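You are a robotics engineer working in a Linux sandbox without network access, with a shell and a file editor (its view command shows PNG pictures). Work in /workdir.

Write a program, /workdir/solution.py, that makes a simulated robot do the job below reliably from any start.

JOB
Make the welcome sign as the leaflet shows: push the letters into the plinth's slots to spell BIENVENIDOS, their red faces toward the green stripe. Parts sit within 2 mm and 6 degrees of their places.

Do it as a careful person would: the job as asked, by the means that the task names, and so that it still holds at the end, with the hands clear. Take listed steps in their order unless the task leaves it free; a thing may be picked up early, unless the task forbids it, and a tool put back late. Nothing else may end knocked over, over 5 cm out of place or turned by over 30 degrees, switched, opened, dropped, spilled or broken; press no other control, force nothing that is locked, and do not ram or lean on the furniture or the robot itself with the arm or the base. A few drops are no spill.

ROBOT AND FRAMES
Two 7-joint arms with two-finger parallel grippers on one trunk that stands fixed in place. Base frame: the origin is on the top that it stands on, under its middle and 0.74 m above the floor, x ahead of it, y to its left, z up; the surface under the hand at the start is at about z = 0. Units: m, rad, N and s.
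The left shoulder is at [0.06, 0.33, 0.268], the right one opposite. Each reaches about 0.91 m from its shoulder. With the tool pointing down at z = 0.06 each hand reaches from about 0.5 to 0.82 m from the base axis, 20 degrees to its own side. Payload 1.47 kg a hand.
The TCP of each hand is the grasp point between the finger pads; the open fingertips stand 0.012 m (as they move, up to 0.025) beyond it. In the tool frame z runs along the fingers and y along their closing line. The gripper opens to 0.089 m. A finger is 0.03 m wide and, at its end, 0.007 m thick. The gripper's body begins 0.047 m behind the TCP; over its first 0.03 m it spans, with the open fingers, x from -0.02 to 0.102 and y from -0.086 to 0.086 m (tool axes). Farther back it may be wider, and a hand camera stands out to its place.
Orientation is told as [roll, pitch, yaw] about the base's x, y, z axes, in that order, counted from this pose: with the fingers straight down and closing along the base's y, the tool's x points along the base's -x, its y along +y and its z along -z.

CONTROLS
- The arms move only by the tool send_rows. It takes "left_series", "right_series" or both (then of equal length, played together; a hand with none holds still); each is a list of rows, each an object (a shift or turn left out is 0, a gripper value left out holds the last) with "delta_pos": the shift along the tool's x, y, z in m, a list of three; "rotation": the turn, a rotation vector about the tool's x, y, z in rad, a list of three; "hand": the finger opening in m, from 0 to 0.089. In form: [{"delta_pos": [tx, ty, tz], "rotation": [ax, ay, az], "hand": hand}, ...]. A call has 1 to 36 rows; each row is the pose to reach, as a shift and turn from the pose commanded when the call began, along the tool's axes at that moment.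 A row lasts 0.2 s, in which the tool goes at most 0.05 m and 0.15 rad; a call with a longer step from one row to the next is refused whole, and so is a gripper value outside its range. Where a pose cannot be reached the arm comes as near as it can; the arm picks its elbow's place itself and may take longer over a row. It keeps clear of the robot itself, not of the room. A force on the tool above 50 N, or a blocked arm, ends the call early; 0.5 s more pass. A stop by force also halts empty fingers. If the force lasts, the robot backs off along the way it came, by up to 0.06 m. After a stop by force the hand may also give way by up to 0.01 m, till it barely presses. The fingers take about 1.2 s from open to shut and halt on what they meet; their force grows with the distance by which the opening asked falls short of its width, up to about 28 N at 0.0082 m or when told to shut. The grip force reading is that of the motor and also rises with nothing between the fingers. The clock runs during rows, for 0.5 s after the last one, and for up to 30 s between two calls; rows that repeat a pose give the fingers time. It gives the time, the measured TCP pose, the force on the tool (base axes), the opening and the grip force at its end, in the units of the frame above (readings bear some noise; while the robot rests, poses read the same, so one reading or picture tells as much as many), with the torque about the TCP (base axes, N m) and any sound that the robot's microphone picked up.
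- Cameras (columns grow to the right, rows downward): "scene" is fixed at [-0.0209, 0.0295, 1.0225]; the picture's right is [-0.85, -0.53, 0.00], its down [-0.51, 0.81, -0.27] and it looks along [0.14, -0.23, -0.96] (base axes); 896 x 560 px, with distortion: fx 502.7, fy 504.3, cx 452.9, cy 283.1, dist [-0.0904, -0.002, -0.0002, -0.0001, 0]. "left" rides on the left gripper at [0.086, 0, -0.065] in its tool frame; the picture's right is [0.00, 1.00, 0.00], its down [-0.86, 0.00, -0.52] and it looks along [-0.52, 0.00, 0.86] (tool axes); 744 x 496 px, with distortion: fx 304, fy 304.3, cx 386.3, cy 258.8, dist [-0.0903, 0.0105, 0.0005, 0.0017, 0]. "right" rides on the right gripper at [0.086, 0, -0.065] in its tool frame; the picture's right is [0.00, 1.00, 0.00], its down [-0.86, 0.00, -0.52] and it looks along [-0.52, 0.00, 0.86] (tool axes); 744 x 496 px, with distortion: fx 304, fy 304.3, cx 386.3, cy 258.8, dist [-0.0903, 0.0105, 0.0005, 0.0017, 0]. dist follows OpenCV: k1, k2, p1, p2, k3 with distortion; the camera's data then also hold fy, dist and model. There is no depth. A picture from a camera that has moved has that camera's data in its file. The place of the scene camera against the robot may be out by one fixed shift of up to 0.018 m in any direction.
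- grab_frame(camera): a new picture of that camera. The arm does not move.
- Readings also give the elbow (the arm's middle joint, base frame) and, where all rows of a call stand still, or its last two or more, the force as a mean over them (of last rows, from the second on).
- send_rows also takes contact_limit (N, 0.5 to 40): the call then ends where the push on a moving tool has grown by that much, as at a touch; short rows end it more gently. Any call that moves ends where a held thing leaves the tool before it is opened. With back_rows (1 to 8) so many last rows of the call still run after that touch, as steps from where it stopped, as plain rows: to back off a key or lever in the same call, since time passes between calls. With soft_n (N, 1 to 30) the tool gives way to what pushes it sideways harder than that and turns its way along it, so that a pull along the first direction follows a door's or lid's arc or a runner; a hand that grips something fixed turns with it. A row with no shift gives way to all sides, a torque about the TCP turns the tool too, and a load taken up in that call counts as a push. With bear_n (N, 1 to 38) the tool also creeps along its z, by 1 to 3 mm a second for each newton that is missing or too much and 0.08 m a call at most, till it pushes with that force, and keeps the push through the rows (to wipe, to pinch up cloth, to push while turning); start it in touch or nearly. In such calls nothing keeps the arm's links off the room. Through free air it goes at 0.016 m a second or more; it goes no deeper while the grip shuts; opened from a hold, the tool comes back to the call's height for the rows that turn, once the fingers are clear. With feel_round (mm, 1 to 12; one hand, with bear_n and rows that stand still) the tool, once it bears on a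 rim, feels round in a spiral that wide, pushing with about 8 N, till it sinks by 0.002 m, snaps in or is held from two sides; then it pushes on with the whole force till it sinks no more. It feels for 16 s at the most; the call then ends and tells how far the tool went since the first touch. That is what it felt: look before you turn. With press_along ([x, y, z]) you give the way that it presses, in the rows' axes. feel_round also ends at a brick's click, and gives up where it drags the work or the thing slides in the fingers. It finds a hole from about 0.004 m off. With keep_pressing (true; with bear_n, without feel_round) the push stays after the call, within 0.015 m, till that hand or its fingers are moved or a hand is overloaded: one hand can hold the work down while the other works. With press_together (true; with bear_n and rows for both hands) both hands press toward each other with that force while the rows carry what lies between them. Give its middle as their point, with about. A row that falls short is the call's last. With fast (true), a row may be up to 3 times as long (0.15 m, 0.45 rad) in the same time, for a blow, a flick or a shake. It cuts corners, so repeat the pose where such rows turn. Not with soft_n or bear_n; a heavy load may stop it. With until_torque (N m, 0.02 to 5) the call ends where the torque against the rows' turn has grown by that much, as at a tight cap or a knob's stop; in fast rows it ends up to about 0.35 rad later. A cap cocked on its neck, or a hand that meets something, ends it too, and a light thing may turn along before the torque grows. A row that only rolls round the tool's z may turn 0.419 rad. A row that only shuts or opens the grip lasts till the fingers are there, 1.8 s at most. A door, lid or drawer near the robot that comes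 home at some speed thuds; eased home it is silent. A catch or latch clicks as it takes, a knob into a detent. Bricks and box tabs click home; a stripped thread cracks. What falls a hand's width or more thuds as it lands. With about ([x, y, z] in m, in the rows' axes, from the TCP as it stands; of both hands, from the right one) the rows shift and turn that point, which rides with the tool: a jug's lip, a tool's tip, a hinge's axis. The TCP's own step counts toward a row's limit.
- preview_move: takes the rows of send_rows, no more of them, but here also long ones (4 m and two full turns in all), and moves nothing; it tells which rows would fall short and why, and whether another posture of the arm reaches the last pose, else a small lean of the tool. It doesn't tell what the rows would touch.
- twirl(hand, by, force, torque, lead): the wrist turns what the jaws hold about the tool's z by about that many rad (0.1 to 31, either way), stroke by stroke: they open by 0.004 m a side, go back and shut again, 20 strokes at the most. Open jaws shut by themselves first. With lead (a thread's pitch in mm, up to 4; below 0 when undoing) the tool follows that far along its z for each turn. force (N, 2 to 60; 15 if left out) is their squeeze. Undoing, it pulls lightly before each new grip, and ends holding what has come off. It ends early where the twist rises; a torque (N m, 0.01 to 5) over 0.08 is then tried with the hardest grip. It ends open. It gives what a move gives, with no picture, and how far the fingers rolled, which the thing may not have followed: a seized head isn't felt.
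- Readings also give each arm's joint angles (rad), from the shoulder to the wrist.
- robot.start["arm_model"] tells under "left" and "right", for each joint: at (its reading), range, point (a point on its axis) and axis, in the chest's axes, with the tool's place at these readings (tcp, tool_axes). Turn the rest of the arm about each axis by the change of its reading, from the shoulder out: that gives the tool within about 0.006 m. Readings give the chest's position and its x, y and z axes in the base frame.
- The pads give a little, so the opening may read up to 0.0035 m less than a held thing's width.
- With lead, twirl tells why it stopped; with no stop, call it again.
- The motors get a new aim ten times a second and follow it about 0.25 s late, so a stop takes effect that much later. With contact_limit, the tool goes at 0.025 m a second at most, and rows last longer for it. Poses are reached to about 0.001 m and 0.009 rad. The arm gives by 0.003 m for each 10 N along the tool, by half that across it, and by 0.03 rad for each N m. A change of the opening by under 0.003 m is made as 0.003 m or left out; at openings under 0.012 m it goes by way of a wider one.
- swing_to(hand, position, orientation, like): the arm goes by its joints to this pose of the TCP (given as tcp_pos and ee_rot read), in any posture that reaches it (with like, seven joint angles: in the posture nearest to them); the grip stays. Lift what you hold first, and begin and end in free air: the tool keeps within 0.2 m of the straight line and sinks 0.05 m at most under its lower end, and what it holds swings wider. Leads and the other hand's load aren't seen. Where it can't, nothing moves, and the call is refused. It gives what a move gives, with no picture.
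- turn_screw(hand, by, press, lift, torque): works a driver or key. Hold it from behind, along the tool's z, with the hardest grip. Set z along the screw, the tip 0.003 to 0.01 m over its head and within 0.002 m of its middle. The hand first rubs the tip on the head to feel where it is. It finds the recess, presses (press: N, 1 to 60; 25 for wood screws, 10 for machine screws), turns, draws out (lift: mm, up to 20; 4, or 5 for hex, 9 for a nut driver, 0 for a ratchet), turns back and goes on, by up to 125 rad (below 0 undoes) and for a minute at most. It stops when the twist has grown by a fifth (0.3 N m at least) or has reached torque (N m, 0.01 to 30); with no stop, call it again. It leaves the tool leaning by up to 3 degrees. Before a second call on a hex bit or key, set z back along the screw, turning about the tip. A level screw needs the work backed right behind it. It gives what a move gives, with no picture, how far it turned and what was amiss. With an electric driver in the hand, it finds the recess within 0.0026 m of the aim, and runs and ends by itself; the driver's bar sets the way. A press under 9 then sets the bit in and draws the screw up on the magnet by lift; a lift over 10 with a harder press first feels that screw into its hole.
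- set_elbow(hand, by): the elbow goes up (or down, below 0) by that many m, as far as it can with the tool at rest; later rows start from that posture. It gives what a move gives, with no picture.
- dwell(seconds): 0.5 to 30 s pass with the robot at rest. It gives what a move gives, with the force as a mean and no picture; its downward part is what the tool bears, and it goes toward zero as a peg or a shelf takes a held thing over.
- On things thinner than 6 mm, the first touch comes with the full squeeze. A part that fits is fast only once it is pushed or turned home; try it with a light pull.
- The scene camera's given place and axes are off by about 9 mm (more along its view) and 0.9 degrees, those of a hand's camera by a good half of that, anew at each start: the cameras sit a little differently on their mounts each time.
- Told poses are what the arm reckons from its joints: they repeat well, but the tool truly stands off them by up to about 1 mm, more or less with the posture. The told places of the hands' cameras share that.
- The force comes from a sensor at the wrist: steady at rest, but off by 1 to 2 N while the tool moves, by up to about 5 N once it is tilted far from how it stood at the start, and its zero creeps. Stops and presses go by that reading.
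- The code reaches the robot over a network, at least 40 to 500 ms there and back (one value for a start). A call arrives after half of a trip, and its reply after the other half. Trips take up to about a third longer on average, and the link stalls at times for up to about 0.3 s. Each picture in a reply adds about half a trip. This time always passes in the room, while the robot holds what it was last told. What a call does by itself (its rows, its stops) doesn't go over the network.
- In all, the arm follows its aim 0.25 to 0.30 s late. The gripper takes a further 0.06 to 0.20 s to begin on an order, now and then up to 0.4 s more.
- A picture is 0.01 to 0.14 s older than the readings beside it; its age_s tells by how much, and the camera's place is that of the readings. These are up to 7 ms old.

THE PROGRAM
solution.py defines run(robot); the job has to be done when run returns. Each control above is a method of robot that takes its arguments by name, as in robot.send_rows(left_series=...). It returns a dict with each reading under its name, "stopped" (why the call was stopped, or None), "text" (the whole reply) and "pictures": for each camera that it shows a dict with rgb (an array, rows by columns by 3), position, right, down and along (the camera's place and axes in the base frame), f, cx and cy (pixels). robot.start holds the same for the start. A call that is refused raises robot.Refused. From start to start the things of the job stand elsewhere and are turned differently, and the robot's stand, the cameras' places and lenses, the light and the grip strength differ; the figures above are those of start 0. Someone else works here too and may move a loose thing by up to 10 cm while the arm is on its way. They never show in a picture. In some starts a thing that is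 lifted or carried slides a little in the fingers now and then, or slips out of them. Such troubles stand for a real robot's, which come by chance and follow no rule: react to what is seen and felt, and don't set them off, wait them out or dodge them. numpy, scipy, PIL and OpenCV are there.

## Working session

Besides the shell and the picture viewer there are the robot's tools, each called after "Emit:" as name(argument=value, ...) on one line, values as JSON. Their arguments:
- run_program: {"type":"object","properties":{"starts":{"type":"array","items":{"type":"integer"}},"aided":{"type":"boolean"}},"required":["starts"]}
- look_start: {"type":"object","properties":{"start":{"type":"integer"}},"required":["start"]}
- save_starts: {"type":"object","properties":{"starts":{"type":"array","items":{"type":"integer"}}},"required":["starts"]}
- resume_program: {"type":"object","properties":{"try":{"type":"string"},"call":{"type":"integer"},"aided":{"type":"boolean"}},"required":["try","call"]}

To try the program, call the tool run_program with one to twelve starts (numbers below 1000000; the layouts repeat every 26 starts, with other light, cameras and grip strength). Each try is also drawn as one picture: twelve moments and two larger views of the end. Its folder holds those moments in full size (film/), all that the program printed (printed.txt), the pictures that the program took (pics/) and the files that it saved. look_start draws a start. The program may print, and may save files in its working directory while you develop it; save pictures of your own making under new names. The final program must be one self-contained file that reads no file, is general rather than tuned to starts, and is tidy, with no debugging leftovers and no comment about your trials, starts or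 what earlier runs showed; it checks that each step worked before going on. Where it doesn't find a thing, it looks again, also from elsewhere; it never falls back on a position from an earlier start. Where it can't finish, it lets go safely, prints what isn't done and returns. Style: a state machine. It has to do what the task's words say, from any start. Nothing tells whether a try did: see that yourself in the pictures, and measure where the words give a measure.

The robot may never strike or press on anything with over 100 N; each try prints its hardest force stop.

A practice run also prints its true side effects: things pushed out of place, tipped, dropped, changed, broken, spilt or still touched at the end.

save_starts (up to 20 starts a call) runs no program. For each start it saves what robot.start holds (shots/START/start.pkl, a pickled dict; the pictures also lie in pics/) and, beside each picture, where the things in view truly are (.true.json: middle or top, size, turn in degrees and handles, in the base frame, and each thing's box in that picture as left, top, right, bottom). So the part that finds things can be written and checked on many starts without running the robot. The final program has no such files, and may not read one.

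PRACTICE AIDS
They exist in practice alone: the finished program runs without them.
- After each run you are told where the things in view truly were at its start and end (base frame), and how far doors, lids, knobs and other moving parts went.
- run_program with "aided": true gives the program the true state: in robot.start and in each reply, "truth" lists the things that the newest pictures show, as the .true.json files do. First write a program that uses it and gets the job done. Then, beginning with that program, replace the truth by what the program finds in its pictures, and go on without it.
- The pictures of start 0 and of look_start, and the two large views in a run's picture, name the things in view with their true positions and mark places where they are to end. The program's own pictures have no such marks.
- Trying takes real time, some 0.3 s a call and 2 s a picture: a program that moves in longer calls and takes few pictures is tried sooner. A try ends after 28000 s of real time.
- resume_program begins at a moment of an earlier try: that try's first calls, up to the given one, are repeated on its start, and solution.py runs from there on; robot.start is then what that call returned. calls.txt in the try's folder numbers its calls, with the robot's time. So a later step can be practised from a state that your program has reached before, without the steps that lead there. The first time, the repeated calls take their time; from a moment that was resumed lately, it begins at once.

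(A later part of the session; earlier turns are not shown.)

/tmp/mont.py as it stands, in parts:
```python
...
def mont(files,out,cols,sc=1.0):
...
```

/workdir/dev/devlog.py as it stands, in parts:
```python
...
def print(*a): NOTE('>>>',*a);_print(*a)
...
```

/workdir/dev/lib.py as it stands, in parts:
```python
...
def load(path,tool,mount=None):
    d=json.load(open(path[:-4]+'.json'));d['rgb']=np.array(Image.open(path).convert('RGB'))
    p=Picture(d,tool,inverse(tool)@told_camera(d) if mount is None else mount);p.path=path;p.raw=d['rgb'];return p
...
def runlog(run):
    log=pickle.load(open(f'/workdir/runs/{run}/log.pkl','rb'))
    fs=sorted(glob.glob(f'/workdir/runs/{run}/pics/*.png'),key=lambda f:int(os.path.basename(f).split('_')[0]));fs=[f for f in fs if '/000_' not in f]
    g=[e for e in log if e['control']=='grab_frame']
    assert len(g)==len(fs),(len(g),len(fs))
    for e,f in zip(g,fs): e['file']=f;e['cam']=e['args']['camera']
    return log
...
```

```bash
cd /workdir/runs; for s in 2 4 9 20 18 15; do echo "--- $s"; grep -E "^(choose|hold|short|seated|>>>|calib|mount)" 018_start$s/notes.txt | head -70| awk '/^choose/{printf "\n%s %s |",$2,$3;next} /^(hold|short|seated)/{printf " %s",$0;next} {printf "\n%s",$0}' | sed -E 's/([0-9]\.[0-9])[0-9]+/\1/g; s/  +/ /g' | cut -c1-220; echo; done
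```

```text
--- 2

calibrate 542 424 528
calibrate 542 424 528
calibrate 542 424 528
calibrate 542 424 528
calibrate 542 424 528 32 36 36
mount [ 0.0 -0.0 -0.0] [-0.4 -0.4 1.5] [ 0.3 -0.2]
calibrate 529 366 457
calibrate 529 330 79
calibrate 529 366 457
calibrate 95 353 457
calibrate 529 365 456 30 36 36
mount [ 0.0 -0.0 -0.0] [-0.4 -0.4 1.5] [ 0.3 -0.2]
B right | hold [ 0.1 0.4 -0.1] [ 0.3 0.2 -0.1 ] short 0.3 [0.1 0.0] seated 0.2 [ 0.1 -0.0]
I right | hold [-0.6 0.1 -0.7] [-0.3 0.0 -0.9 ] short 11.4 [-1.3 1.0] seated -0.2 [-0.7 -0.5]
E right | hold [ 0.0 0.9 -0.2] [ 0.3 0.7 -0.3] short 11.2 [-0.2 0.7] seated -0.4 [ 0.2 -0.4]
N right |
>>> CARRY: the right arm was stopped on its way
>>> Not done: NVENIDOS

--- 4

calibrate 508 397 495
calibrate 509 397 494
calibrate 508 397 494
calibrate 508 397 495
calibrate 509 397 496 36 36 36
mount [ 0.0 -0.0 -0.0] [-0.4 -0.4 1.5] [ 0.2 -0.1]
calibrate 542 358 406
calibrate 542 358 406
calibrate 542 358 406
calibrate 542 358 406
calibrate 542 357 406 36 36 36
mount [ 0.0 -0.0 -0.0] [-0.4 -0.4 1.5] [ 0.2 -0.1]
B right | hold [-0.3 0.9 -0.1] [ 0.3 0.4 -0.6] short 0.2 [ 0.6 -0.0] seated -0.1 [ 0.8 -0.3]
I right | hold [ 0.0 1.0 -0.7] [ 1.2 0.3 -1.4] short 0.6 [0.3 0.0] seated 0.4 [ 0.6 -0.4]
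E right | hold [0.1 0.7 0.3] [ 1.2 0.0 -0.4] short 0.2 [ 0.1 -0.2] seated 0.1 [ 0.2 -0.7]
N right | hold [0.0 0.0 0.2] [ 0.4 -0.2 0.1] short 11.3 [0.0 0.6] seated -0.3 [ 0.4 -0.3]
V right | hold [ 0.2 0.5 -0.4] [ 0.6 0.1 -0.5] short 0.2 [ 0.9 -0.2] seated -0.1 [ 0.9 -0.3]
E left | hold [ 0.4 1.1 -1.0] [ 2.0 0.3 -2.2] short 0.3 [-0.2 -0.0 ] seated 0.2 [-0.2 -0.1]
N right | hold [ 0.6 0.3 -0.2] [ 0.9 0.1 -0.4] short 0.1 [ 0.4 -0.2] seated -0.2 [ 0.9 -0.4]
I right | hold [-0.0 0.1 -0.8] [ 0.3 -0.0 -1.0] short 0.3 [ 0.3 -0.2] seated 0.2 [ 0.2 -0.3]
D right | hold [ 0.4 0.4 -0.6] [ 0.9 0.0 -1.0] short 0.2 [ 0.3 -0.1] seated -0.1 [ 0.3 -0.1]
O left | hold [-0.4 1.0 -1.3] [ 1.9 -0.3 -3.1] short 0.9 [ 0.3 -0.0] seated 0.8 [ 0.3 -0.0]
S right | hold [0.1 0.5 0.4] [0.0 0.5 0.5] short 0.0 [ 0.5 -0.2] seated -0.1 [ 0.9 -0.4]

--- 9

calibrate 542 304 538
calibrate 542 304 538
calibrate 542 304 538
calibrate 542 304 538
calibrate 542 304 538 36 36 36
mount [ 0.0 -0.0 -0.0] [-0.4 -0.4 1.5] [ 0.2 -0.1 ]
calibrate 542 232 542
calibrate 542 222 108
calibrate 211 205 222
calibrate 107 213 542
calibrate 542 232 542 36 32 36
mount [ 0.0 -0.0 -0.0] [-0.4 -0.4 1.5] [ 0.2 -0.1]
B right | hold [ 0.0 1.0 -0.7] [ 0.4 0.8 -0.9] short 0.3 [0.1 0.1] seated 0.2 [0.1 0.0 ]
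I right | hold [ 0.2 0.0 -1.2] [ 0.5 -0.1 -1.3] short 0.3 [-0.2 -0.0] seated 0.2 [-0.5 0.1]
E right | hold [-0.1 0.4 -0.6] [ 0.2 0.2 -0.8] short 0.1 [0.0 0.2] seated -0.0 [-0.1 0.3]
N right | hold [ 0.4 -0.1 -0.6] [-3.0 1.9 2.1] short 1.8 [ 0.9 -0.0 ] seated 0.6 [-1.2 0.0]
V right | hold [ 0.0 0.0 -0.6] [ 0.1 0.0 -0.6 ] short 0.2 [0.1 0.0] seated -0.0 [0.0 0.1]
E right | hold [ 0.2 11.9 -1.2] [ 0.4 11.8 -1.3] short 0.5 [ 0.0 -0.0] seated 0.5 [-0.1 0.0]
N right | hold [ 0.8 9.9 -1.7 ] [ 0.7 10.0 -1.6] short 0.6 [0.3 0.3] seated 0.5 [0.0 0.2]
I right | hold [ 0.2 1.1 -1.3] [ 0.8 0.7 -1.6] short -0.1 [-0.4 -0.2] seated -0.1 [-0.3 -0.0]
D right | hold [-0.1 1.3 -0.6] [ 0.7 0.6 -1.2] short 2.9 [ 0.0 -0.2] seated 2.6 [-0.1 -0.0]
>>> INSERT: the D does not go home hold [ 0.8 3.6 -2.2] [ 1.1 3.4 -2.5] short 0.2 [ 0.0 -0.2] seated 0.1 [ 0.0 -0.0]
O left | hold [ 0.3 3.4 -0.4] [ 0.3 3.4 -0.3] short 0.3 [-0.1 0.1] seated 0.1 [0.4 0.1]
S right | hold [ 0.0 0.3 -0.4] [ 0.8 -0.1 -0.9] short 0.4 [-0.0 0.0] seated -0.0 [0.4 0.1]

--- 20

calibrate 102 294 542
calibrate 525 302 542
calibrate 525 302 542
calibrate 525 302 542
calibrate 525 302 541 36 36 34
mount [ 0.0 -0.0 -0.0] [-0.4 -0.4 1.5] [ 0.2 -0.1]
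calibrate 513 224 538
calibrate 513 224 537
calibrate 203 198 216
calibrate 514 224 538
calibrate 515 224 535 36 21 36
mount [ 0.0 0.0 -0.0] [-0.4 -0.4 1.5] [ 0.2 -0.1]
B right | hold [0.7 3.0 1.7] [1.0 2.8 1.6 ] short 0.3 [0.2 0.0] seated 0.2 [ 0.0 -0.1]
I right | hold [ 0.1 0.8 -1.1 ] [ 0.7 0.4 -1.4] short 9.7 [0.0 0.0] seated 0.5 [0.0 0.0]
E right | hold [-0.0 0.5 -0.1] [ 1.0 -0.1 -1.0] short 11.3 [-0.6 0.4] seated 0.1 [ 0.4 -0.5]
N right | hold [0.1 0.1 0.3] [ 0.4 -0.0 0.1 ] short 9.5 [ 0.6 -0.0] seated -0.1 [ 0.5 -0.2]
V right | hold [ 0.0 0.5 -0.7] [ 0.7 0.0 -1.1] short 0.2 [0.2 0.1] seated 0.1 [0.2 0.2]
E right | hold [ 0.4 0.7 -0.3] [ 0.9 0.4 -0.7] short 0.0 [ 0.1 -0.1 ] seated 0.0 [ 0.0 -0.1]
N right | hold [-0.2 6.0 -5.2] [ 2.1 4.7 -7.2] short -0.3 [ 0.8 -0.2] seated -0.4 [ 0.5 -0.0]
I right | hold [-0.0 0.3 -0.9] [ 0.9 -0.2 -1.5] short 0.4 [ 0.6 -0.0] seated 0.4 [ 0.6 -0.0]
D right | hold [ 0.2 2.3 -0.3] [ 0.7 1.9 -0.7] short -0.1 [ 0.3 -0.2] seated -0.2 [ 0.3 -0.1]
O right | hold [0.2 2.7 1.6] [0.9 2.3 1.1] short 0.2 [0.4 0.2] seated 0.2 [0.3 0.1]
S right | hold [-0.5 -0.2 -0.0] [ 0.1 -0.6 -0.6] short 0.4 [ 0.6 -0.5] seated 0.1 [ 1.0 -0.1]

--- 18

calibrate 412 199 410
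calibrate 525 241 526
calibrate 525 241 526
calibrate 525 241 526
calibrate 527 241 527 36 36 36
mount [ 0.0 0.0 -0.0] [-0.4 -0.4 1.5] [ 0.1 -0.2]
calibrate 514 226 528
calibrate 515 226 529
calibrate 202 200 205
calibrate 513 226 527
calibrate 515 226 529 28 36 36
mount [ 0.0 -0.0 -0.0] [-0.4 -0.4 1.5] [ 0.1 -0.2]
B right | hold [0.7 2.5 0.9] [0.7 2.5 0.9] short 3.7 [-1.2 -0.2] seated 1.0 [ 0.8 -0.2 ]
I right | hold [ 0.3 0.0 -1.1] [ 0.4 0.0 -1.2] short 0.2 [-0.0 -0.1] seated 0.1 [-0.2 0.0]
E right |
>>> PICK: the right hand was stopped short
>>> Not done: ENVENIDOS

--- 15

calibrate 542 358 105
calibrate 542 358 105
calibrate 542 358 105
calibrate 73 249 533
calibrate 541 360 105 22 21 21
>>> CALIBRATE: the right camera's pictures of the plinth do not agree
calibrate 542 355 105
calibrate 542 355 105
calibrate 540 362 533
calibrate 71 232 533
calibrate 541 362 534 36 36 36
mount [ 0.0 -0.0 -0.0] [-0.4 -0.4 1.5 ] [ 0.2 -0.2]
calibrate 502 340 471
calibrate 502 340 471
calibrate 502 340 471
calibrate 502 340 471
calibrate 502 339 472 36 36 35
mount [ 0.0 0.0 -0.0] [-0.4 -0.4 1.5] [ 0.2 -0.2]
B right | hold [ 0.9 11.3 -0.4] [ 1.3 11.0 -0.8 ] short 0.4 [ 0.6 -0.2] seated 0.3 [ 0.8 -0.3 ]
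I right |
>>> ALIGN: the right hand was stopped short
>>> ALIGN: the right hand was stopped short
>>> ALIGN: the right hand was stopped short
>>> ALIGN: the right hand was stopped short
>>> ALIGN: the right hand was stopped short
>>> ALIGN: the right hand was stopped short
>>> ALIGN: the right hand was stopped short
>>> ALIGN: the right hand was stopped short
>>> ALIGN: the right hand was stopped short
>>> ALIGN: the right hand was stopped short
>>> ALIGN: the right hand was stopped short
>>> ALIGN: the right hand was stopped short
>>> ALIGN: the right hand was stopped short
>>> ALIGN: the right hand was stopped short
>>> ALIGN: the right hand was stopped short
>>> ALIGN: the right hand was stopped short
>>> ALIGN: the right hand was stopped short
>>> ALIGN: the right hand was stopped short
>>> ALIGN: the right hand was stopped short
>>> ALIGN: the right hand was stopped short
>>> ALIGN: the right hand was stopped short
>>> ALIGN: the right hand was stopped short
>>> ALIGN: the right hand was stopped short
>>> ALIGN: the right hand was stopped short
>>> ALIGN: the right hand was stopped short
>>> Not done: IENVENIDOS
```

```bash
cd /workdir/runs; tail -32 018_start2/notes.txt | cut -c1-230; echo; tail -32 018_start18/notes.txt | cut -c1-230; echo;  grep -n -B22 -A6 -m1 "ALIGN: the right" 018_start15/notes.txt | cut -c1-260
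```

```text
== CHOOSE
choose N right [('right', 0.031), ('right', 0.025)]
== PICK
   #142 237.7 swing r [210.8 143.9 203.0] [-2.5 -0.4 54.1] F[0.2, 0.1, -0.4] g30.4 q[0.2,0.3,1.2,2.0,-0.4,1.1,-2.6]  
   #143 239.0 swing r [175.2 149.3 190.0] [0.0 -0.1 90.2] F[0.1, 0.3, -0.5] g30.4 q[0.1,0.7,1.5,2.0,-0.7,1.2,-2.9]  
   #145 pic right
fit_rack 124 [-0.0009 -0.0004 -0.0013]
   #146 241.8 send_ r [174.5 150.1 109.4] [0.0 0.1 90.0] F[0.2, 0.3, -0.1] g30.4   
   #147 244.1 send_ r [174.7 149.7 69.2] [0.0 0.1 90.0] F[-0.1, 0.2, -0.5] g30.4  cont=8 
   #148 245.8 send_ r [174.5 149.6 68.9] [0.0 0.1 90.0] F[0.1, 0.1, -0.1] g8.8   
   #149 247.6 send_ r [174.9 150.0 89.5] [0.0 0.1 90.0] F[0.2, 0.5, -0.6] g8.8   
   #150 249.2 send_ r [174.6 149.7 190.0] [-0.1 0.1 90.0] F[0.3, 0.2, -0.5] g8.8   
== CARRY
   #151 252.0 swing r [246.3 22.4 194.2] [-9.0 13.7 52.0] F[-0.2, 0.4, -0.5] g8.8 q[-0.2,0.1,1.4,2.1,-0.2,1.3,-2.8]  
   #152 253.3 swing r [261.6 50.4 213.2] [3.1 3.0 31.6] F[0.2, 0.5, -0.4] g8.8 q[-0.0,-0.2,1.0,2.2,0.3,1.1,-2.8]  
   #153 254.8 swing r [352.6 -162.9 198.8] [1.6 2.6 -23.5] F[0.5, -4.1, -3.1] g0.0 q[-0.3,-0.5,0.7,2.5,0.4,1.1,-2.6]  the held thing left the tool heard: thud
>>> CARRY: the right arm was stopped on its way
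== RECOVER
   #154 256.3 send_ r [353.0 -155.2 200.6] [1.8 2.0 -22.3] F[0.2, 0.1, -0.1] g30.0   
   #155 257.2 send_ r [353.0 -155.2 200.6] [1.8 2.0 -22.3] F[0.2, 0.0, -0.2] g30.0   
== SEARCH
   #156 258.5 swing r [361.3 -154.8 224.8] [0.0 0.0 -0.1] F[0.0, 0.3, -0.3] g30.0 q[0.1,-0.4,0.4,2.4,0.2,1.1,-2.8]  
   #158 pic right
   #159 266.1 swing r [353.1 -146.4 224.7] [-0.1 0.0 89.8] F[0.3, 0.1, -0.3] g30.0 q[0.1,-0.5,0.4,2.5,0.2,1.1,2.0]  
   #161 pic right
   #162 270.1 swing r [344.3 -155.0 224.9] [-0.1 0.0 179.9] F[0.1, 0.1, -0.3] g30.0 q[0.1,-0.5,0.4,2.5,0.2,1.1,0.4]  
   #164 pic right
   #165 274.3 swing r [352.7 -163.3 224.6] [0.0 0.1 -89.9] F[0.1, 0.1, -0.2] g30.0 q[0.2,-0.5,0.3,2.5,0.2,1.1,-1.2]  
   #167 pic right
== GIVE_UP
>>> Not done: NVENIDOS
== FINISH

   #110 182.4 send_ r [200.0 -57.4 89.5] [0.0 0.8 87.5] F[-0.2, -0.1, -0.3] g30.0   
   #111 183.9 send_ r [199.7 -59.2 184.8] [0.0 1.1 87.4] F[-0.4, 0.4, -0.3] g30.0   
== CHOOSE
choose E right [('left', 0.03), ('right', 0.037), ('right', 0.033)]
== PICK
   #112 185.8 swing r [185.2 149.7 189.9] [0.3 0.1 89.8] F[-0.3, 0.0, -0.1] g30.0 q[1.6,0.1,-0.3,2.0,0.1,1.0,2.8]  
   #114 pic right
fit_rack 129 [0.0002 0.0005 0.0009]
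   #115 188.8 send_ r [185.2 149.7 109.1] [0.3 0.0 89.7] F[-0.3, -0.2, 0.1] g30.0   
   #116 191.1 send_ r [185.4 149.1 69.2] [0.3 0.0 89.8] F[-0.1, -0.2, 0.0] g30.0  cont=8 
   #117 192.9 send_ r [185.4 149.0 69.0] [-0.2 0.1 89.7] F[-0.2, -0.2, 0.0] g8.7   
   #118 194.6 send_ r [185.2 149.6 89.3] [-0.2 0.1 89.7] F[-0.3, -0.2, -0.3] g8.7   
   #119 196.3 send_ r [185.2 149.4 189.7] [-0.2 0.2 89.7] F[-0.2, -0.1, -0.2] g0.0   the held thing left the tool
>>> PICK: the right hand was stopped short
== RECOVER
   #120 197.9 send_ r [185.2 149.6 189.6] [-0.2 0.1 89.7] F[-0.1, -0.1, -0.2] g30.0   
   #121 198.8 send_ r [185.2 149.6 189.6] [-0.2 0.1 89.7] F[-0.2, 0.0, -0.2] g30.0   
== SEARCH
   #122 205.0 swing r [193.5 149.9 224.4] [0.2 -0.1 0.2] F[-0.3, 0.0, -0.2] g30.0 q[1.6,0.1,-0.3,1.9,0.0,1.1,-1.9]  
   #124 pic right
   #125 209.3 swing r [149.8 151.4 228.0] [0.1 -0.3 66.8] F[-0.1, -0.1, 0.0] g30.0 q[0.5,0.1,0.9,2.0,-0.1,1.1,-2.9]  
   #126 211.0 swing r [212.0 205.0 203.3] [14.7 -0.7 68.7] F[-0.7, -0.8, 0.1] g30.0 q[0.2,0.8,1.3,1.7,-0.5,1.2,-2.7]  
   #127 212.3 swing r [184.6 157.7 224.7] [-0.1 -0.3 90.0] F[-0.4, -0.1, -0.3] g30.0 q[0.1,0.9,1.7,1.9,-0.9,1.4,-2.8]  
   #129 pic right
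   #130 215.7 swing r [161.9 -30.4 219.7] [-8.4 5.6 65.2] F[0.0, 0.3, -0.3] g30.0 q[-0.5,1.0,2.1,2.4,-0.8,1.6,-2.2]  
   #131 220.1 swing r [177.1 149.6 224.8] [0.1 0.0 179.8] F[-0.2, -0.5, -0.2] g30.0 q[-0.5,-0.5,1.6,1.9,0.6,1.2,0.9]  
   #133 pic right
   #134 223.7 swing r [185.5 141.3 225.1] [0.0 0.1 -89.7] F[-0.2, -0.1, -0.2] g30.0 q[-0.0,0.4,1.5,2.0,-0.4,1.2,0.0]  
   #136 pic right
== GIVE_UP
>>> Not done: ENVENIDOS
== FINISH

141-seated 0.3 [ 0.8837 -0.312 ]
142-== RELEASE
143-   #120 233.4 send_ r [202.8 -395.3 100.8] [-0.1 0.7 -91.1] F[0.5, 0.1, -0.2] g29.7   
144-   #121 234.9 send_ r [202.1 -395.3 186.4] [0.1 0.6 -91.1] F[0.3, 0.0, 0.0] g29.7   
145-== CHOOSE
146-choose I right [('right', 0.011), ('right', 0.028)]
147-== PICK
148-   #122 238.5 swing r [175.2 -465.2 190.2] [0.1 0.0 89.8] F[0.2, 0.0, -0.2] g29.7 q[0.6,1.1,-2.3,2.7,-2.4,-1.4,2.5]  
149-   #124 pic right
150-fit_rack 45 [-0.0008 -0.0001  0.0041]
151-   #125 242.1 send_ r [174.4 -464.1 109.1] [0.2 -0.1 90.0] F[0.2, 0.6, -0.1] g29.7   
152-   #126 244.6 send_ r [174.5 -464.2 69.5] [0.1 0.0 90.0] F[0.0, 0.3, 0.1] g29.7  cont=8 
153-   #127 246.3 send_ r [174.5 -464.2 69.6] [0.1 0.0 90.0] F[0.4, 0.2, 0.0] g8.7   
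154-   #128 248.2 send_ r [174.9 -464.4 88.9] [0.1 0.0 90.0] F[0.5, 0.4, -0.4] g8.7   
155-   #129 250.0 send_ r [175.0 -464.0 190.4] [0.1 0.0 90.0] F[0.0, -0.3, -0.3] g8.7   
156-== CARRY
157-   #130 253.0 swing r [202.8 -357.6 189.8] [0.2 0.0 -91.1] F[0.0, 0.2, -0.5] g8.7 q[2.1,0.7,-2.7,2.7,-2.8,-1.1,0.8]  
158-== ALIGN
159-   #131 255.9 send_ r [180.8 -356.5 179.6] [0.2 0.0 -91.2] F[0.1, 0.1, -0.1] g8.7  cont=8 
160-   #133 pic right ('i', 'in tool', array([-4.5,  0.3, 26.5]), 0)
161-fit_plinth 206 27 [ 0.0004 -0.0001 -0.0008]
162-   #134 260.9 send_ r [180.7 -356.6 130.7] [0.2 0.0 -91.2] F[0.0, 0.2, -0.2] g8.7  cont=8  right hand out of reach, approached as far as the arm can: row 3 (row 3: the arm would meet the robot's body; short by 0
163:>>> ALIGN: the right hand was stopped short
164-== RECOVER
165-   #135 262.2 send_ r [181.1 -356.5 177.0] [0.0 0.0 -91.2] F[0.4, -0.3, 0.1] g8.7    right hand out of reach, approached as far as the arm can: row 2 (row 2: the arm would meet the robot's body; short by 0
166-== CARRY
167-   #136 264.2 swing r [203.7 -356.9 190.0] [0.3 -0.1 -91.2] F[0.2, 0.1, -0.2] g8.7 q[2.2,0.7,-2.7,2.7,-2.8,-1.1,0.8]  
168-== ALIGN
169-   #137 265.8 send_ r [188.6 -356.8 183.9] [-0.1 0.1 -91.2] F[0.0, 0.2, -0.5] g8.7  cont=8  right hand out of reach, approached as far as the arm can: row 1 (row 1: the arm would meet the robot's body; short by 0
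```

```bash
cd /workdir/runs; for s in 2 4 9 20 18 15; do echo "--- $s"; grep -E "in tool" 018_start$s/notes.txt | head -26 | sed -E "s/.*\('(.)', 'in tool', array\(\[(.*)\]\), (.*)\)/\1 \2 t\3 |/; s/ +/ /g" | tr '\n' ' '; echo; done; python3 - <<'E'
import pickle
log=pickle.load(open('/workdir/runs/018_start18/log.pkl','rb'))
for e in log[114:121]:
    r=e['reply'];print(e['n'],e['control'],r.get('right_finger_gap'),r.get('right_finger_force'),r.get('stopped'))
print(log[118]['reply']['text'][:1500])
log=pickle.load(open('/workdir/runs/018_start9/log.pkl','rb'))
print([(e['job']['letter'],e['reply'].get('right_finger_force')) for e in log if e['job']['hold'] is not None and e['control'] in('swing_to','send_rows')][:80])
E
sed -n '/choose D/,/RELEASE/p' 018_start9/notes.txt | cut -c1-170
```

```text
--- 2
b 0.3, 0. , 27.1 t0 | b 0.2, -0.3, 26.4 t0 | i -5.8, -0.3, 26.5 t0 | i -5.3, -0.2, 26.5 t0 | e 0.1, -0.6, 26.8 t0 | e -0.1, 0.3, 27.1 t0 | 
--- 4
b -0.7, 0.2, 26.9 t1 | b -0.9, 0.7, 26.3 t1 | i -4.9, 0.8, 26.8 t0 | i -4.8, 0.2, 26.9 t0 | e 0.5, 0.2, 26.8 t0 | e 0.6, 0.7, 26.3 t0 | n -0.3, -0.2, 25.8 t0 | n -0.4, 0.2, 26.1 t0 | v -0.3, 0.1, 26.9 t0 | v -0.3, -0.5, 27.1 t0 | e 0.3, 0.4, 26.5 t0 | e 0.2, -0.5, 26.6 t0 | n -0.4, 0.2, 26. t0 | n 0.6, -0.3, 26.8 t0 | i -4.7, 0.4, 26.1 t0 | i -4.6, 0.1, 25.9 t0 | d 0.1, 0.3, 26.6 t0 | d 0.3, -0.2, 26.4 t0 | o -2.6, -0.9, 25.5 t0 | o -2. , -0.5, 26.4 t0 | s 0.2, 0.3, 27.2 t0 | s 0.2, 0.3, 27.1 t0 | 
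--- 9
b -0.3, 0.4, 27.6 t0 | b -0.5, 1.3, 27.2 t0 | i -4.7, 0.2, 25.9 t0 | i -4.8, 0.3, 26.5 t0 | e 0.1, 0.7, 26.9 t0 | e 0.2, 0.3, 26.4 t0 | n 0.7, 0.3, 25.8 t0 | n 0.4, 0.5, 25.9 t0 | v -0. , 0.4, 26.5 t0 | v 0.2, 0.4, 26. t0 | e -0.4, 0.6, 38.5 t0 | e -0.5, 0.7, 37.9 t0 | n -0.1, -0.1, 35.7 t0 | n 0.2, 0.2, 36. t0 | i -3.7, -0.7, 26.6 t0 | i -4.2, 0.5, 26.9 t0 | d 0. , -0. , 26.8 t0 | d 0.3, -0.1, 27. t0 | d -0.7, -0.1, 29.1 t0 | d -0.3, 0.1, 29.2 t0 | o -0.1, -0.1, 29.5 t0 | o -0.1, 0. , 29.5 t1 | s 0.5, -0. , 26.1 t0 | s 0.2, -0.2, 25.8 t0 | 
--- 20
b 0.7, 0.1, 29.1 t4 | b 1.3, -0.4, 29.4 t4 | i -4.8, -0.5, 26.9 t0 | i -4.9, -0.3, 27.1 t0 | e -0.5, -0.1, 26.3 t0 | e 0.1, 0.3, 26.2 t0 | n 0.6, -0.2, 25.7 t0 | n 0.7, -0.2, 26.3 t0 | v -0.2, -0.5, 26.3 t0 | v -0.2, 0.2, 26.1 t0 | e 0.3, 0. , 26.1 t0 | e 0.3, 0. , 25.9 t0 | n -1.5, -0.2, 30.9 t8 | n -1. , 0.3, 31.3 t8 | i -4.2, 0.3, 25.8 t0 | i -4.3, -0.3, 26.4 t0 | d 0.2, 0.6, 28. t0 | d 0.6, -0.3, 28.3 t0 | o 1.2, 0.1, 28.4 t2 | o 1.4, 0.2, 28.9 t2 | s -0.2, -0.4, 25.4 t0 | s -0.6, 0.1, 25.8 t0 | 
--- 18
b -0.3, 0.2, 28.6 t3 | b -0.3, -0.3, 29.2 t3 | i -5.3, 0.3, 26.5 t0 | i -5.5, 0.2, 25.9 t0 | 
--- 15
b 1. , -0.3, 37.4 t0 | b 0.3, -0.3, 37.5 t0 | i -4.5, 0.3, 26.5 t0 | 
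115 send_rows 0.03 0.0 None
116 send_rows 0.03 0.1 None
117 send_rows 0.0087 27.8 None
118 send_rows 0.0087 28.2 None
119 send_rows 0.0 22.6 stopped in row 4 (right hand): the held thing left the tool; the commanded pose is now the measured one
120 send_rows 0.03 0.2 None
121 send_rows 0.03 0.0 None
clock: 196.3
left_tcp_pos: [-0.2373, 0.6631, 0.28]
left_ee_rot: [-0.007, -0.009, -0.043]
left_force: [0.2, 0.1, -0.4]
left_moment: [0.0, 0.02, 0.01]
left_finger_gap: 0.0296
left_finger_force: 0.0
left_joint angles: [-2.217, -0.096, -0.08, 1.995, -0.007, 1.255, 0.805]
left_elbow: [0.0418, 0.3461, 0.5651]
right_tcp_pos: [0.1852, 0.1494, 0.1897]
right_ee_rot: [-0.004, 0.004, 1.566]
right_force: [-0.2, -0.1, -0.2]
right_moment: [0.0, -0.01, 0.0]
right_finger_gap: 0.0
right_finger_force: 22.6
right_joint angles: [1.592, 0.129, -0.286, 2.005, 0.038, 1.016, 2.864]
right_elbow: [0.073, -0.2421, 0.552]
right joints allow a turn about the tool's z of: [0.175, -5.934]
chest position: [0.0001, 0.0002, 0.2681]
chest axes: [[1.0, 0.0, 0.0], [0.0, 1.0, 0.0], [0.0, 0.0, 1.0]]
head pan, tilt: [-0.297, 1.138]
stopped in row 4 (right hand): the held thing left the tool; the commanded pose is now the measured one
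choose D right [('right', 0.036)]
== PICK
   #254 395.5 swing r [115.7 -521.3 189.5] [0.1 0.0 90.0] F[0.7, -0.2, 0.1] g29.9 q[0.4,-1.1,-0.9,2.6,2.3,-1.5,-1.6]  
   #256 pic right
fit_rack 166 [-0.0022 -0.0008  0.0011]
   #257 398.1 send_ r [115.1 -519.6 108.9] [0.0 -0.2 90.1] F[0.6, -0.1, -0.3] g29.9   
   #258 400.4 send_ r [115.4 -519.4 69.8] [0.0 -0.1 90.1] F[0.6, -0.1, 0.1] g29.9  cont=8 
   #259 401.8 send_ r [115.3 -519.4 69.8] [0.0 -0.1 90.1] F[0.5, -0.1, 0.1] g8.7   
   #260 403.5 send_ r [114.9 -519.5 89.6] [-0.1 -0.1 90.0] F[0.6, 0.1, -0.1] g8.7   
   #261 404.9 send_ r [115.0 -519.3 190.5] [0.0 -0.1 90.1] F[0.5, -0.2, 0.0] g8.7   
== CARRY
   #262 406.8 swing r [227.7 -264.0 190.1] [-0.1 0.1 90.7] F[0.4, -0.4, -0.3] g8.7 q[1.2,-0.5,-0.5,2.6,2.8,-1.1,-0.7]  
== ALIGN
   #263 408.4 send_ r [250.1 -263.8 179.7] [-0.1 0.1 90.6] F[0.5, -0.2, -0.1] g8.7  cont=8 
   #265 pic right ('d', 'in tool', array([ 0. , -0. , 26.8]), 0)
fit_plinth 266 34 [-0.0002  0.0002 -0.0015]
   #266 412.8 send_ r [249.6 -264.6 119.8] [-0.1 0.1 90.6] F[0.2, -0.2, 0.0] g8.7  cont=8 
   #268 pic right ('d', 'in tool', array([ 0.3, -0.1, 27. ]), 0)
fit_plinth 252 33 [ 0.0001 -0.0002  0.0003]
spread [[-0.7, 0.0], [-0.7, 0.1]]
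   #269 415.3 send_ r [249.7 -265.1 108.0] [0.1 0.6 90.6] F[0.3, 0.1, -0.1] g8.7  cont=8 
   #270 417.8 send_ r [250.4 -264.1 101.6] [0.1 0.6 90.6] F[0.3, -0.1, 0.4] g8.7  cont=3 the force on the tool changed by as much as was asked
hold [-0.1649  1.3069 -0.6145] [ 0.7472  0.691  -1.2204]
   #271 418.7 send_ r [248.9 -263.8 110.3] [-0.2 1.3 90.6] F[0.3, 0.0, -0.2] g8.7   
== INSERT
   #272 419.5 send_ r [227.0 -263.3 110.2] [-0.2 1.3 90.6] F[0.3, 0.1, -0.5] g8.7   
   #273 422.3 send_ r [227.1 -263.4 93.1] [-0.2 1.3 90.6] F[0.1, 0.2, 0.5] g8.7  cont=5 the force on the tool changed by as much as was asked
short 2.9 [ 0.0775 -0.2223]
   #274 424.1 send_ r [227.4 -263.7 93.0] [0.0 0.9 90.8] F[-1.5, -2.0, 12.3] g8.7  bear=10 soft=2 
   #275 426.0 send_ r [227.4 -263.8 92.8] [-0.1 0.7 90.7] F[0.2, -2.0, 14.1] g8.7  bear=15 soft=2 
seated 2.6 [-0.1635 -0.0014]
>>> INSERT: the D does not go home
== RECOVER
   #276 427.4 send_ r [226.5 -264.1 184.6] [0.0 1.0 90.7] F[0.1, 0.0, -0.6] g8.7   
== CARRY
   #277 428.4 swing r [227.9 -263.4 190.6] [-0.1 0.9 90.7] F[0.4, -0.3, -0.2] g8.7 q[1.2,-0.5,-0.5,2.6,2.8,-1.1,-0.7]  
== ALIGN
   #278 430.0 send_ r [250.0 -263.1 180.1] [-0.1 1.0 90.7] F[0.1, 0.0, -0.3] g8.7  cont=8 
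   #280 pic right ('d', 'in tool', array([-0.7, -0.1, 29.1]), 0)
fit_plinth 264 34 [ 0.0002 -0.0001 -0.0014]
   #281 434.4 send_ r [249.9 -263.8 120.0] [0.0 1.0 90.7] F[0.2, -0.1, -0.1] g8.7  cont=8 
   #283 pic right ('d', 'in tool', array([-0.3,  0.1, 29.2]), 0)
fit_plinth 249 33 [-0.0003 -0.      0.0003]
spread [[-2.4, 0.7], [-2.4, 0.8]]
   #284 436.7 send_ r [249.8 -263.6 109.8] [-0.2 2.2 90.7] F[0.1, -0.1, -0.4] g8.7  cont=8 
   #285 439.2 send_ r [249.7 -262.8 104.4] [-0.2 2.2 90.7] F[0.1, 0.1, 0.3] g8.7  cont=3 the force on the tool changed by as much as was asked
hold [ 0.8101  3.6482 -2.2954] [ 1.1093  3.4497 -2.5022]
   #286 440.1 send_ r [249.7 -263.0 113.1] [-0.1 2.6 90.7] F[0.2, 0.1, -0.3] g8.7   
== INSERT
   #287 440.9 send_ r [227.2 -262.8 112.7] [-0.1 2.6 90.7] F[0.2, 0.0, -0.2] g8.7   
   #288 444.1 send_ r [227.0 -262.8 93.1] [-0.1 2.6 90.7] F[0.5, 0.3, 0.5] g8.7  cont=5 the force on the tool changed by as much as was asked
short 0.2 [ 0.0357 -0.2168]
   #289 446.0 send_ r [227.2 -263.1 93.0] [0.0 2.3 90.7] F[-0.9, 0.8, 8.7] g8.7  bear=10 soft=2 
seated 0.1 [ 0.0292 -0.0869]
== RELEASETraceback (most recent call last):
  File "<stdin>", line 7, in <module>
KeyError: 'job'
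```

```bash
cd /workdir/dev; cat mont.py; ls ../runs/018_start2/pics/*.png | tail -4; python3 -c "
import cv2,numpy as np,glob
fs=sorted(glob.glob('/workdir/runs/018_start2/pics/*right.png'))[-4:]
im=[cv2.imread(f) for f in fs]
cv2.imwrite('m1.png',np.vstack((np.hstack(im[:2]),np.hstack(im[2:]))))"
```

```text
import cv2,numpy as np,sys,pickle
def mont(files,out,cols,sc=1.0):
    ims=[cv2.imread(f) for f in files]
    ims=[cv2.resize(i,None,fx=sc,fy=sc,interpolation=cv2.INTER_AREA) for i in ims]
    h=max(i.shape[0] for i in ims);w=max(i.shape[1] for i in ims)
    rows=(len(ims)+cols-1)//cols
    M=np.zeros((rows*h,cols*w,3),np.uint8)
    for k,i in enumerate(ims):
        M[k//cols*h:k//cols*h+i.shape[0],k%cols*w:k%cols*w+i.shape[1]]=i
    cv2.imwrite(out,M)
if __name__=='__main__':
    mont(sys.argv[4:],sys.argv[1],int(sys.argv[2]),float(sys.argv[3]))
../runs/018_start2/pics/190_right.png
../runs/018_start2/pics/193_right.png
../runs/018_start2/pics/197_right.png
../runs/018_start2/pics/200_right.png
```

View /workdir/dev/m1.png

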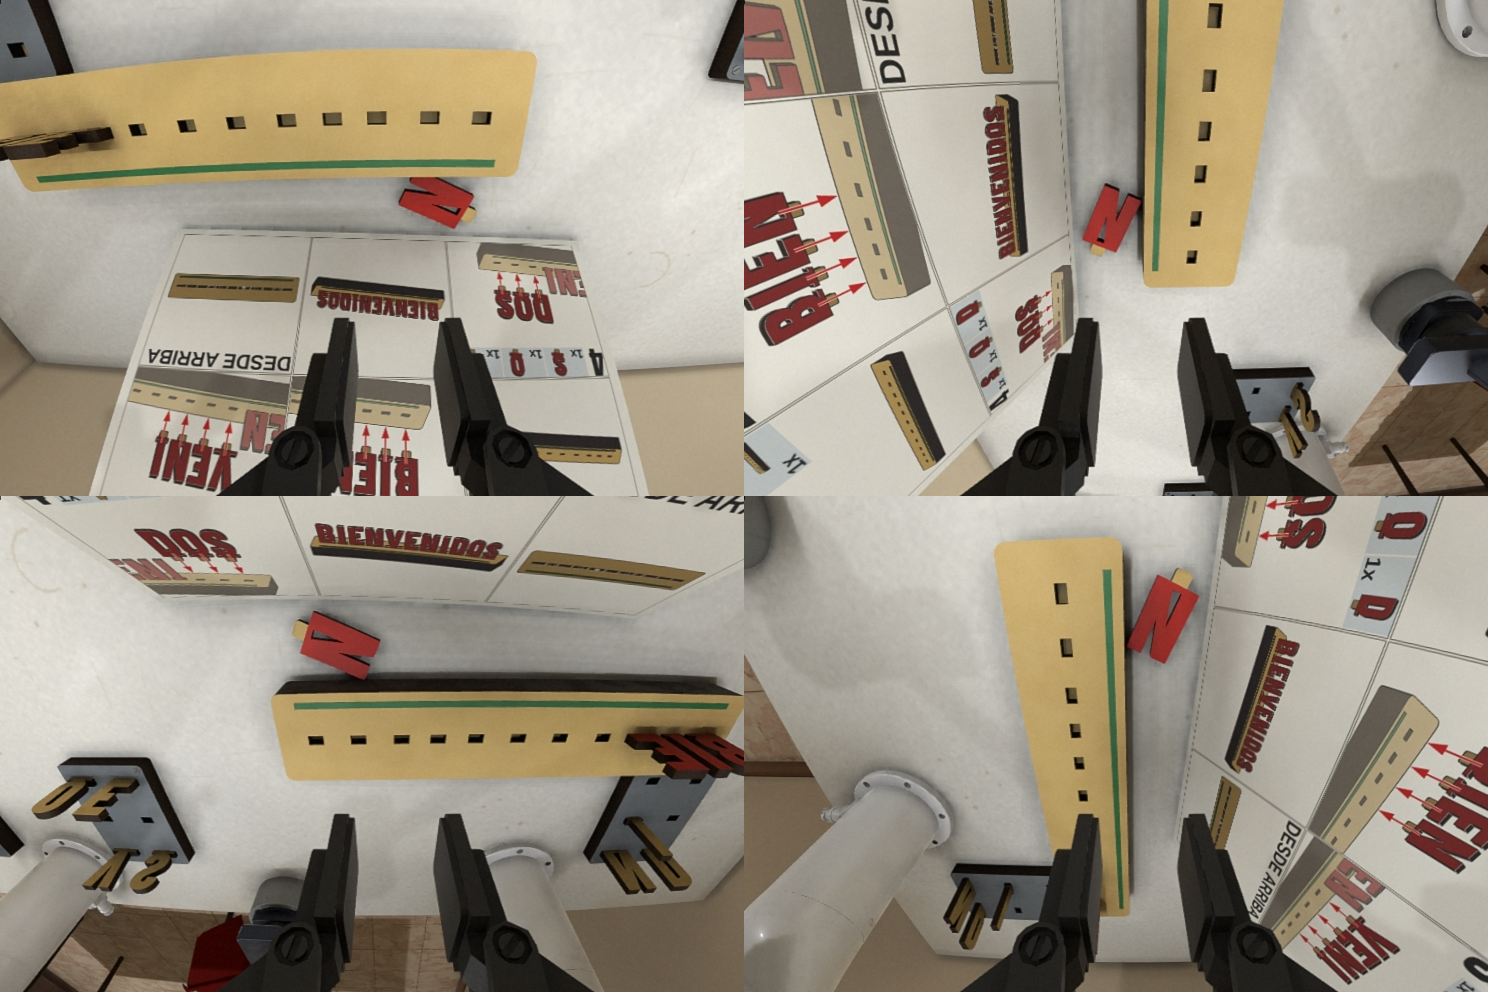

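```bash
cd /workdir/runs; for r in 012_start0 013_start0 014_start0 015_start0 016_start0; do echo $r $(grep -c "GRASP=pose" $r/solution.py) $(ls $r | tr '\n' ' '); done; python3 - <<'E'
import json,glob
print({tuple(x['size']) for f in glob.glob('/workdir/shots/*/**/*scene.true.json',recursive=True) for x in json.load(open(f))['things'] if x['name']=='leaflet'})
E
r=$(grep -l "GRASP=pose" */solution.py | tail -1 | cut -d/ -f1); echo $r; grep -n -A24 -m1 "^B$" $r/printed.txt | cut -c1-250
```

```text
012_start0 1 calls.txt film film.png log.pkl pics printed.txt solution.py
013_start0 1 calls.txt film film.png log.pkl pics printed.txt solution.py
014_start0 0 calls.txt film film.png log.pkl notes.txt pics printed.txt solution.py
015_start0 0 calls.txt film film.png log.pkl notes.txt pics printed.txt solution.py
016_start0 0 calls.txt film film.png log.pkl notes.txt pics printed.txt solution.py
{(0.42, 0.193, 0.265)}
013_start0
27:B
28-   #25 36.3 send_ r [222.3 -74.2 219.6] [-0.2 -0.1 -179.9] F[-0.5, -0.2, -0.3] g29.6   
29-   #26 38.5 swing r [193.4 -260.9 210.8] [0.0 0.1 167.0] F[-0.2, 0.0, -0.3] g29.6 q[0.3,-1.3,0.1,2.9,0.1,1.5,0.5]  
30-   #27 40.3 swing r [174.9 -519.5 189.7] [-0.1 -0.1 90.0] F[-0.6, 0.4, 0.4] g29.6 q[0.0,-1.4,-0.8,2.8,-0.8,1.6,1.4]  
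31-   #28 41.7 send_ r [174.9 -519.4 100.0] [-0.1 0.0 90.0] F[0.1, -0.4, 0.1] g29.6   
32-   #29 43.6 send_ r [175.1 -519.4 70.1] [-0.1 0.0 90.0] F[-0.1, -0.4, 0.2] g29.6  cont=8 
33-   #30 45.0 send_ r [175.1 -519.4 70.1] [-0.1 0.1 90.0] F[-0.1, -0.1, 0.0] g8.8   
34-   #31 46.6 send_ r [174.9 -520.1 90.5] [-0.1 0.1 90.0] F[-0.4, -0.4, 0.1] g8.8   
35-   #32 48.0 send_ r [175.0 -519.6 190.6] [0.0 0.1 90.1] F[0.0, -0.2, -0.2] g8.8   
36-   #33 pic right ('b', [0.175, -0.52, 0.163], 0, [0.127, 0.2])
37-   #34 52.0 swing r [341.8 -133.1 201.2] [7.0 1.0 -43.2] F[-0.2, -0.8, -0.1] g8.8 q[1.9,-1.1,-1.0,2.5,-1.0,1.4,-1.0]  
38-   #35 53.5 swing r [259.6 -36.5 256.5] [44.9 0.0 -0.1] F[0.4, -1.1, 0.2] g8.8 q[1.9,-1.6,-1.1,2.8,-1.1,1.0,-1.6]  
39-   #36 pic right ('b', [0.26, -0.018, 0.237], 45, [0.208, 0.267])
40-   #37 55.1 send_ l [280.1 200.0 300.0] [0.0 0.0 -0.1] F[0.1, 0.0, 0.1] g59.5   
41-   #38 57.8 swing l [260.1 52.1 351.7] [0.3 -44.8 -90.3] F[-0.2, 0.0, 0.2] g59.5 q[-0.5,-1.2,0.5,2.6,1.3,1.8,1.5]  
42-   #39 59.0 send_ l [259.9 6.4 312.7] [0.1 -44.7 -90.1] F[0.4, 0.0, 0.4] g59.5   
43-   #40 pic left
44-   #41 60.2 send_ l [260.0 24.2 266.6] [0.1 -44.9 -90.2] F[0.0, -0.1, 0.4] g59.5   
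45-   #42 pic left ('b', [0.26, -0.018, 0.237], 45, [0.208, 0.266])
46-   #43 62.0 send_ l [260.1 27.9 241.8] [0.0 -44.9 -90.0] F[0.2, -0.1, 0.6] g59.5  cont=4 
47-   #44 pic left
48-   #45 pic right ('b', [0.26, -0.018, 0.237], 45, [0.208, 0.266])
49-   #46 63.3 send_ l [260.0 20.6 234.9] [0.0 -44.9 -90.1] F[-0.2, 0.3, 0.4] g59.5  cont=4 
50-   #47 pic left
51-   #48 pic right ('b', [0.26, -0.018, 0.237], 45, [0.208, 0.266])
```

```bash
cd /workdir/runs; sed -n 52,64p 013_start0/printed.txt | cut -c1-300; python3 - <<'E'
exec(open('/workdir/dev/lib.py').read())
log=runlog('013_start0')
g={e['n']:e for e in log if e['control']=='grab_frame'}
print(list(g)[:24])
mont([g[n]['file'] for n in list(g)[8:17]][:9],'/workdir/dev/m1.png',3,0.75)
E
```

```text
   #49 64.5 send_ l [260.0 16.2 229.7] [0.0 -44.9 -90.0] F[0.0, -0.3, 0.2] g59.5  cont=4 
   #50 pic left
   #51 pic right ('b', [0.26, -0.018, 0.237], 45, [0.208, 0.266])
   #52 66.4 send_ l [260.1 13.7 255.6] [0.1 -44.9 -90.1] F[-0.3, 0.1, 0.4] g59.5  cont=4 
   #53 pic left ('b', [0.26, -0.018, 0.237], 45, [0.208, 0.266])
   #54 pic right ('b', [0.26, -0.018, 0.237], 45, [0.208, 0.266])
   #55 67.7 send_ l [260.2 6.6 249.1] [0.0 -44.9 -90.0] F[0.1, 0.0, 0.1] g59.5  cont=4 
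   #56 pic left ('b', [0.26, -0.018, 0.237], 45, [0.208, 0.266])
   #57 pic right ('b', [0.26, -0.018, 0.237], 45, [0.208, 0.266])
   #58 68.9 send_ l [259.4 1.1 243.8] [0.0 -44.9 -90.1] F[0.0, 0.2, 0.1] g59.5  cont=4 
   #59 pic left ('b', [0.26, -0.018, 0.237], 45, [0.208, 0.266])
   #60 pic right ('b', [0.26, -0.018, 0.237], 45, [0.208, 0.266])
   #61 70.6 send_ l [259.7 81.5 322.7] [0.1 -45.0 -90.0] F[0.1, 0.1, 0.6] g59.5   
[6, 8, 10, 12, 17, 19, 23, 33, 36, 40, 42, 44, 45, 47, 48, 50, 51, 53, 54, 56, 57, 59, 60, 66]
```

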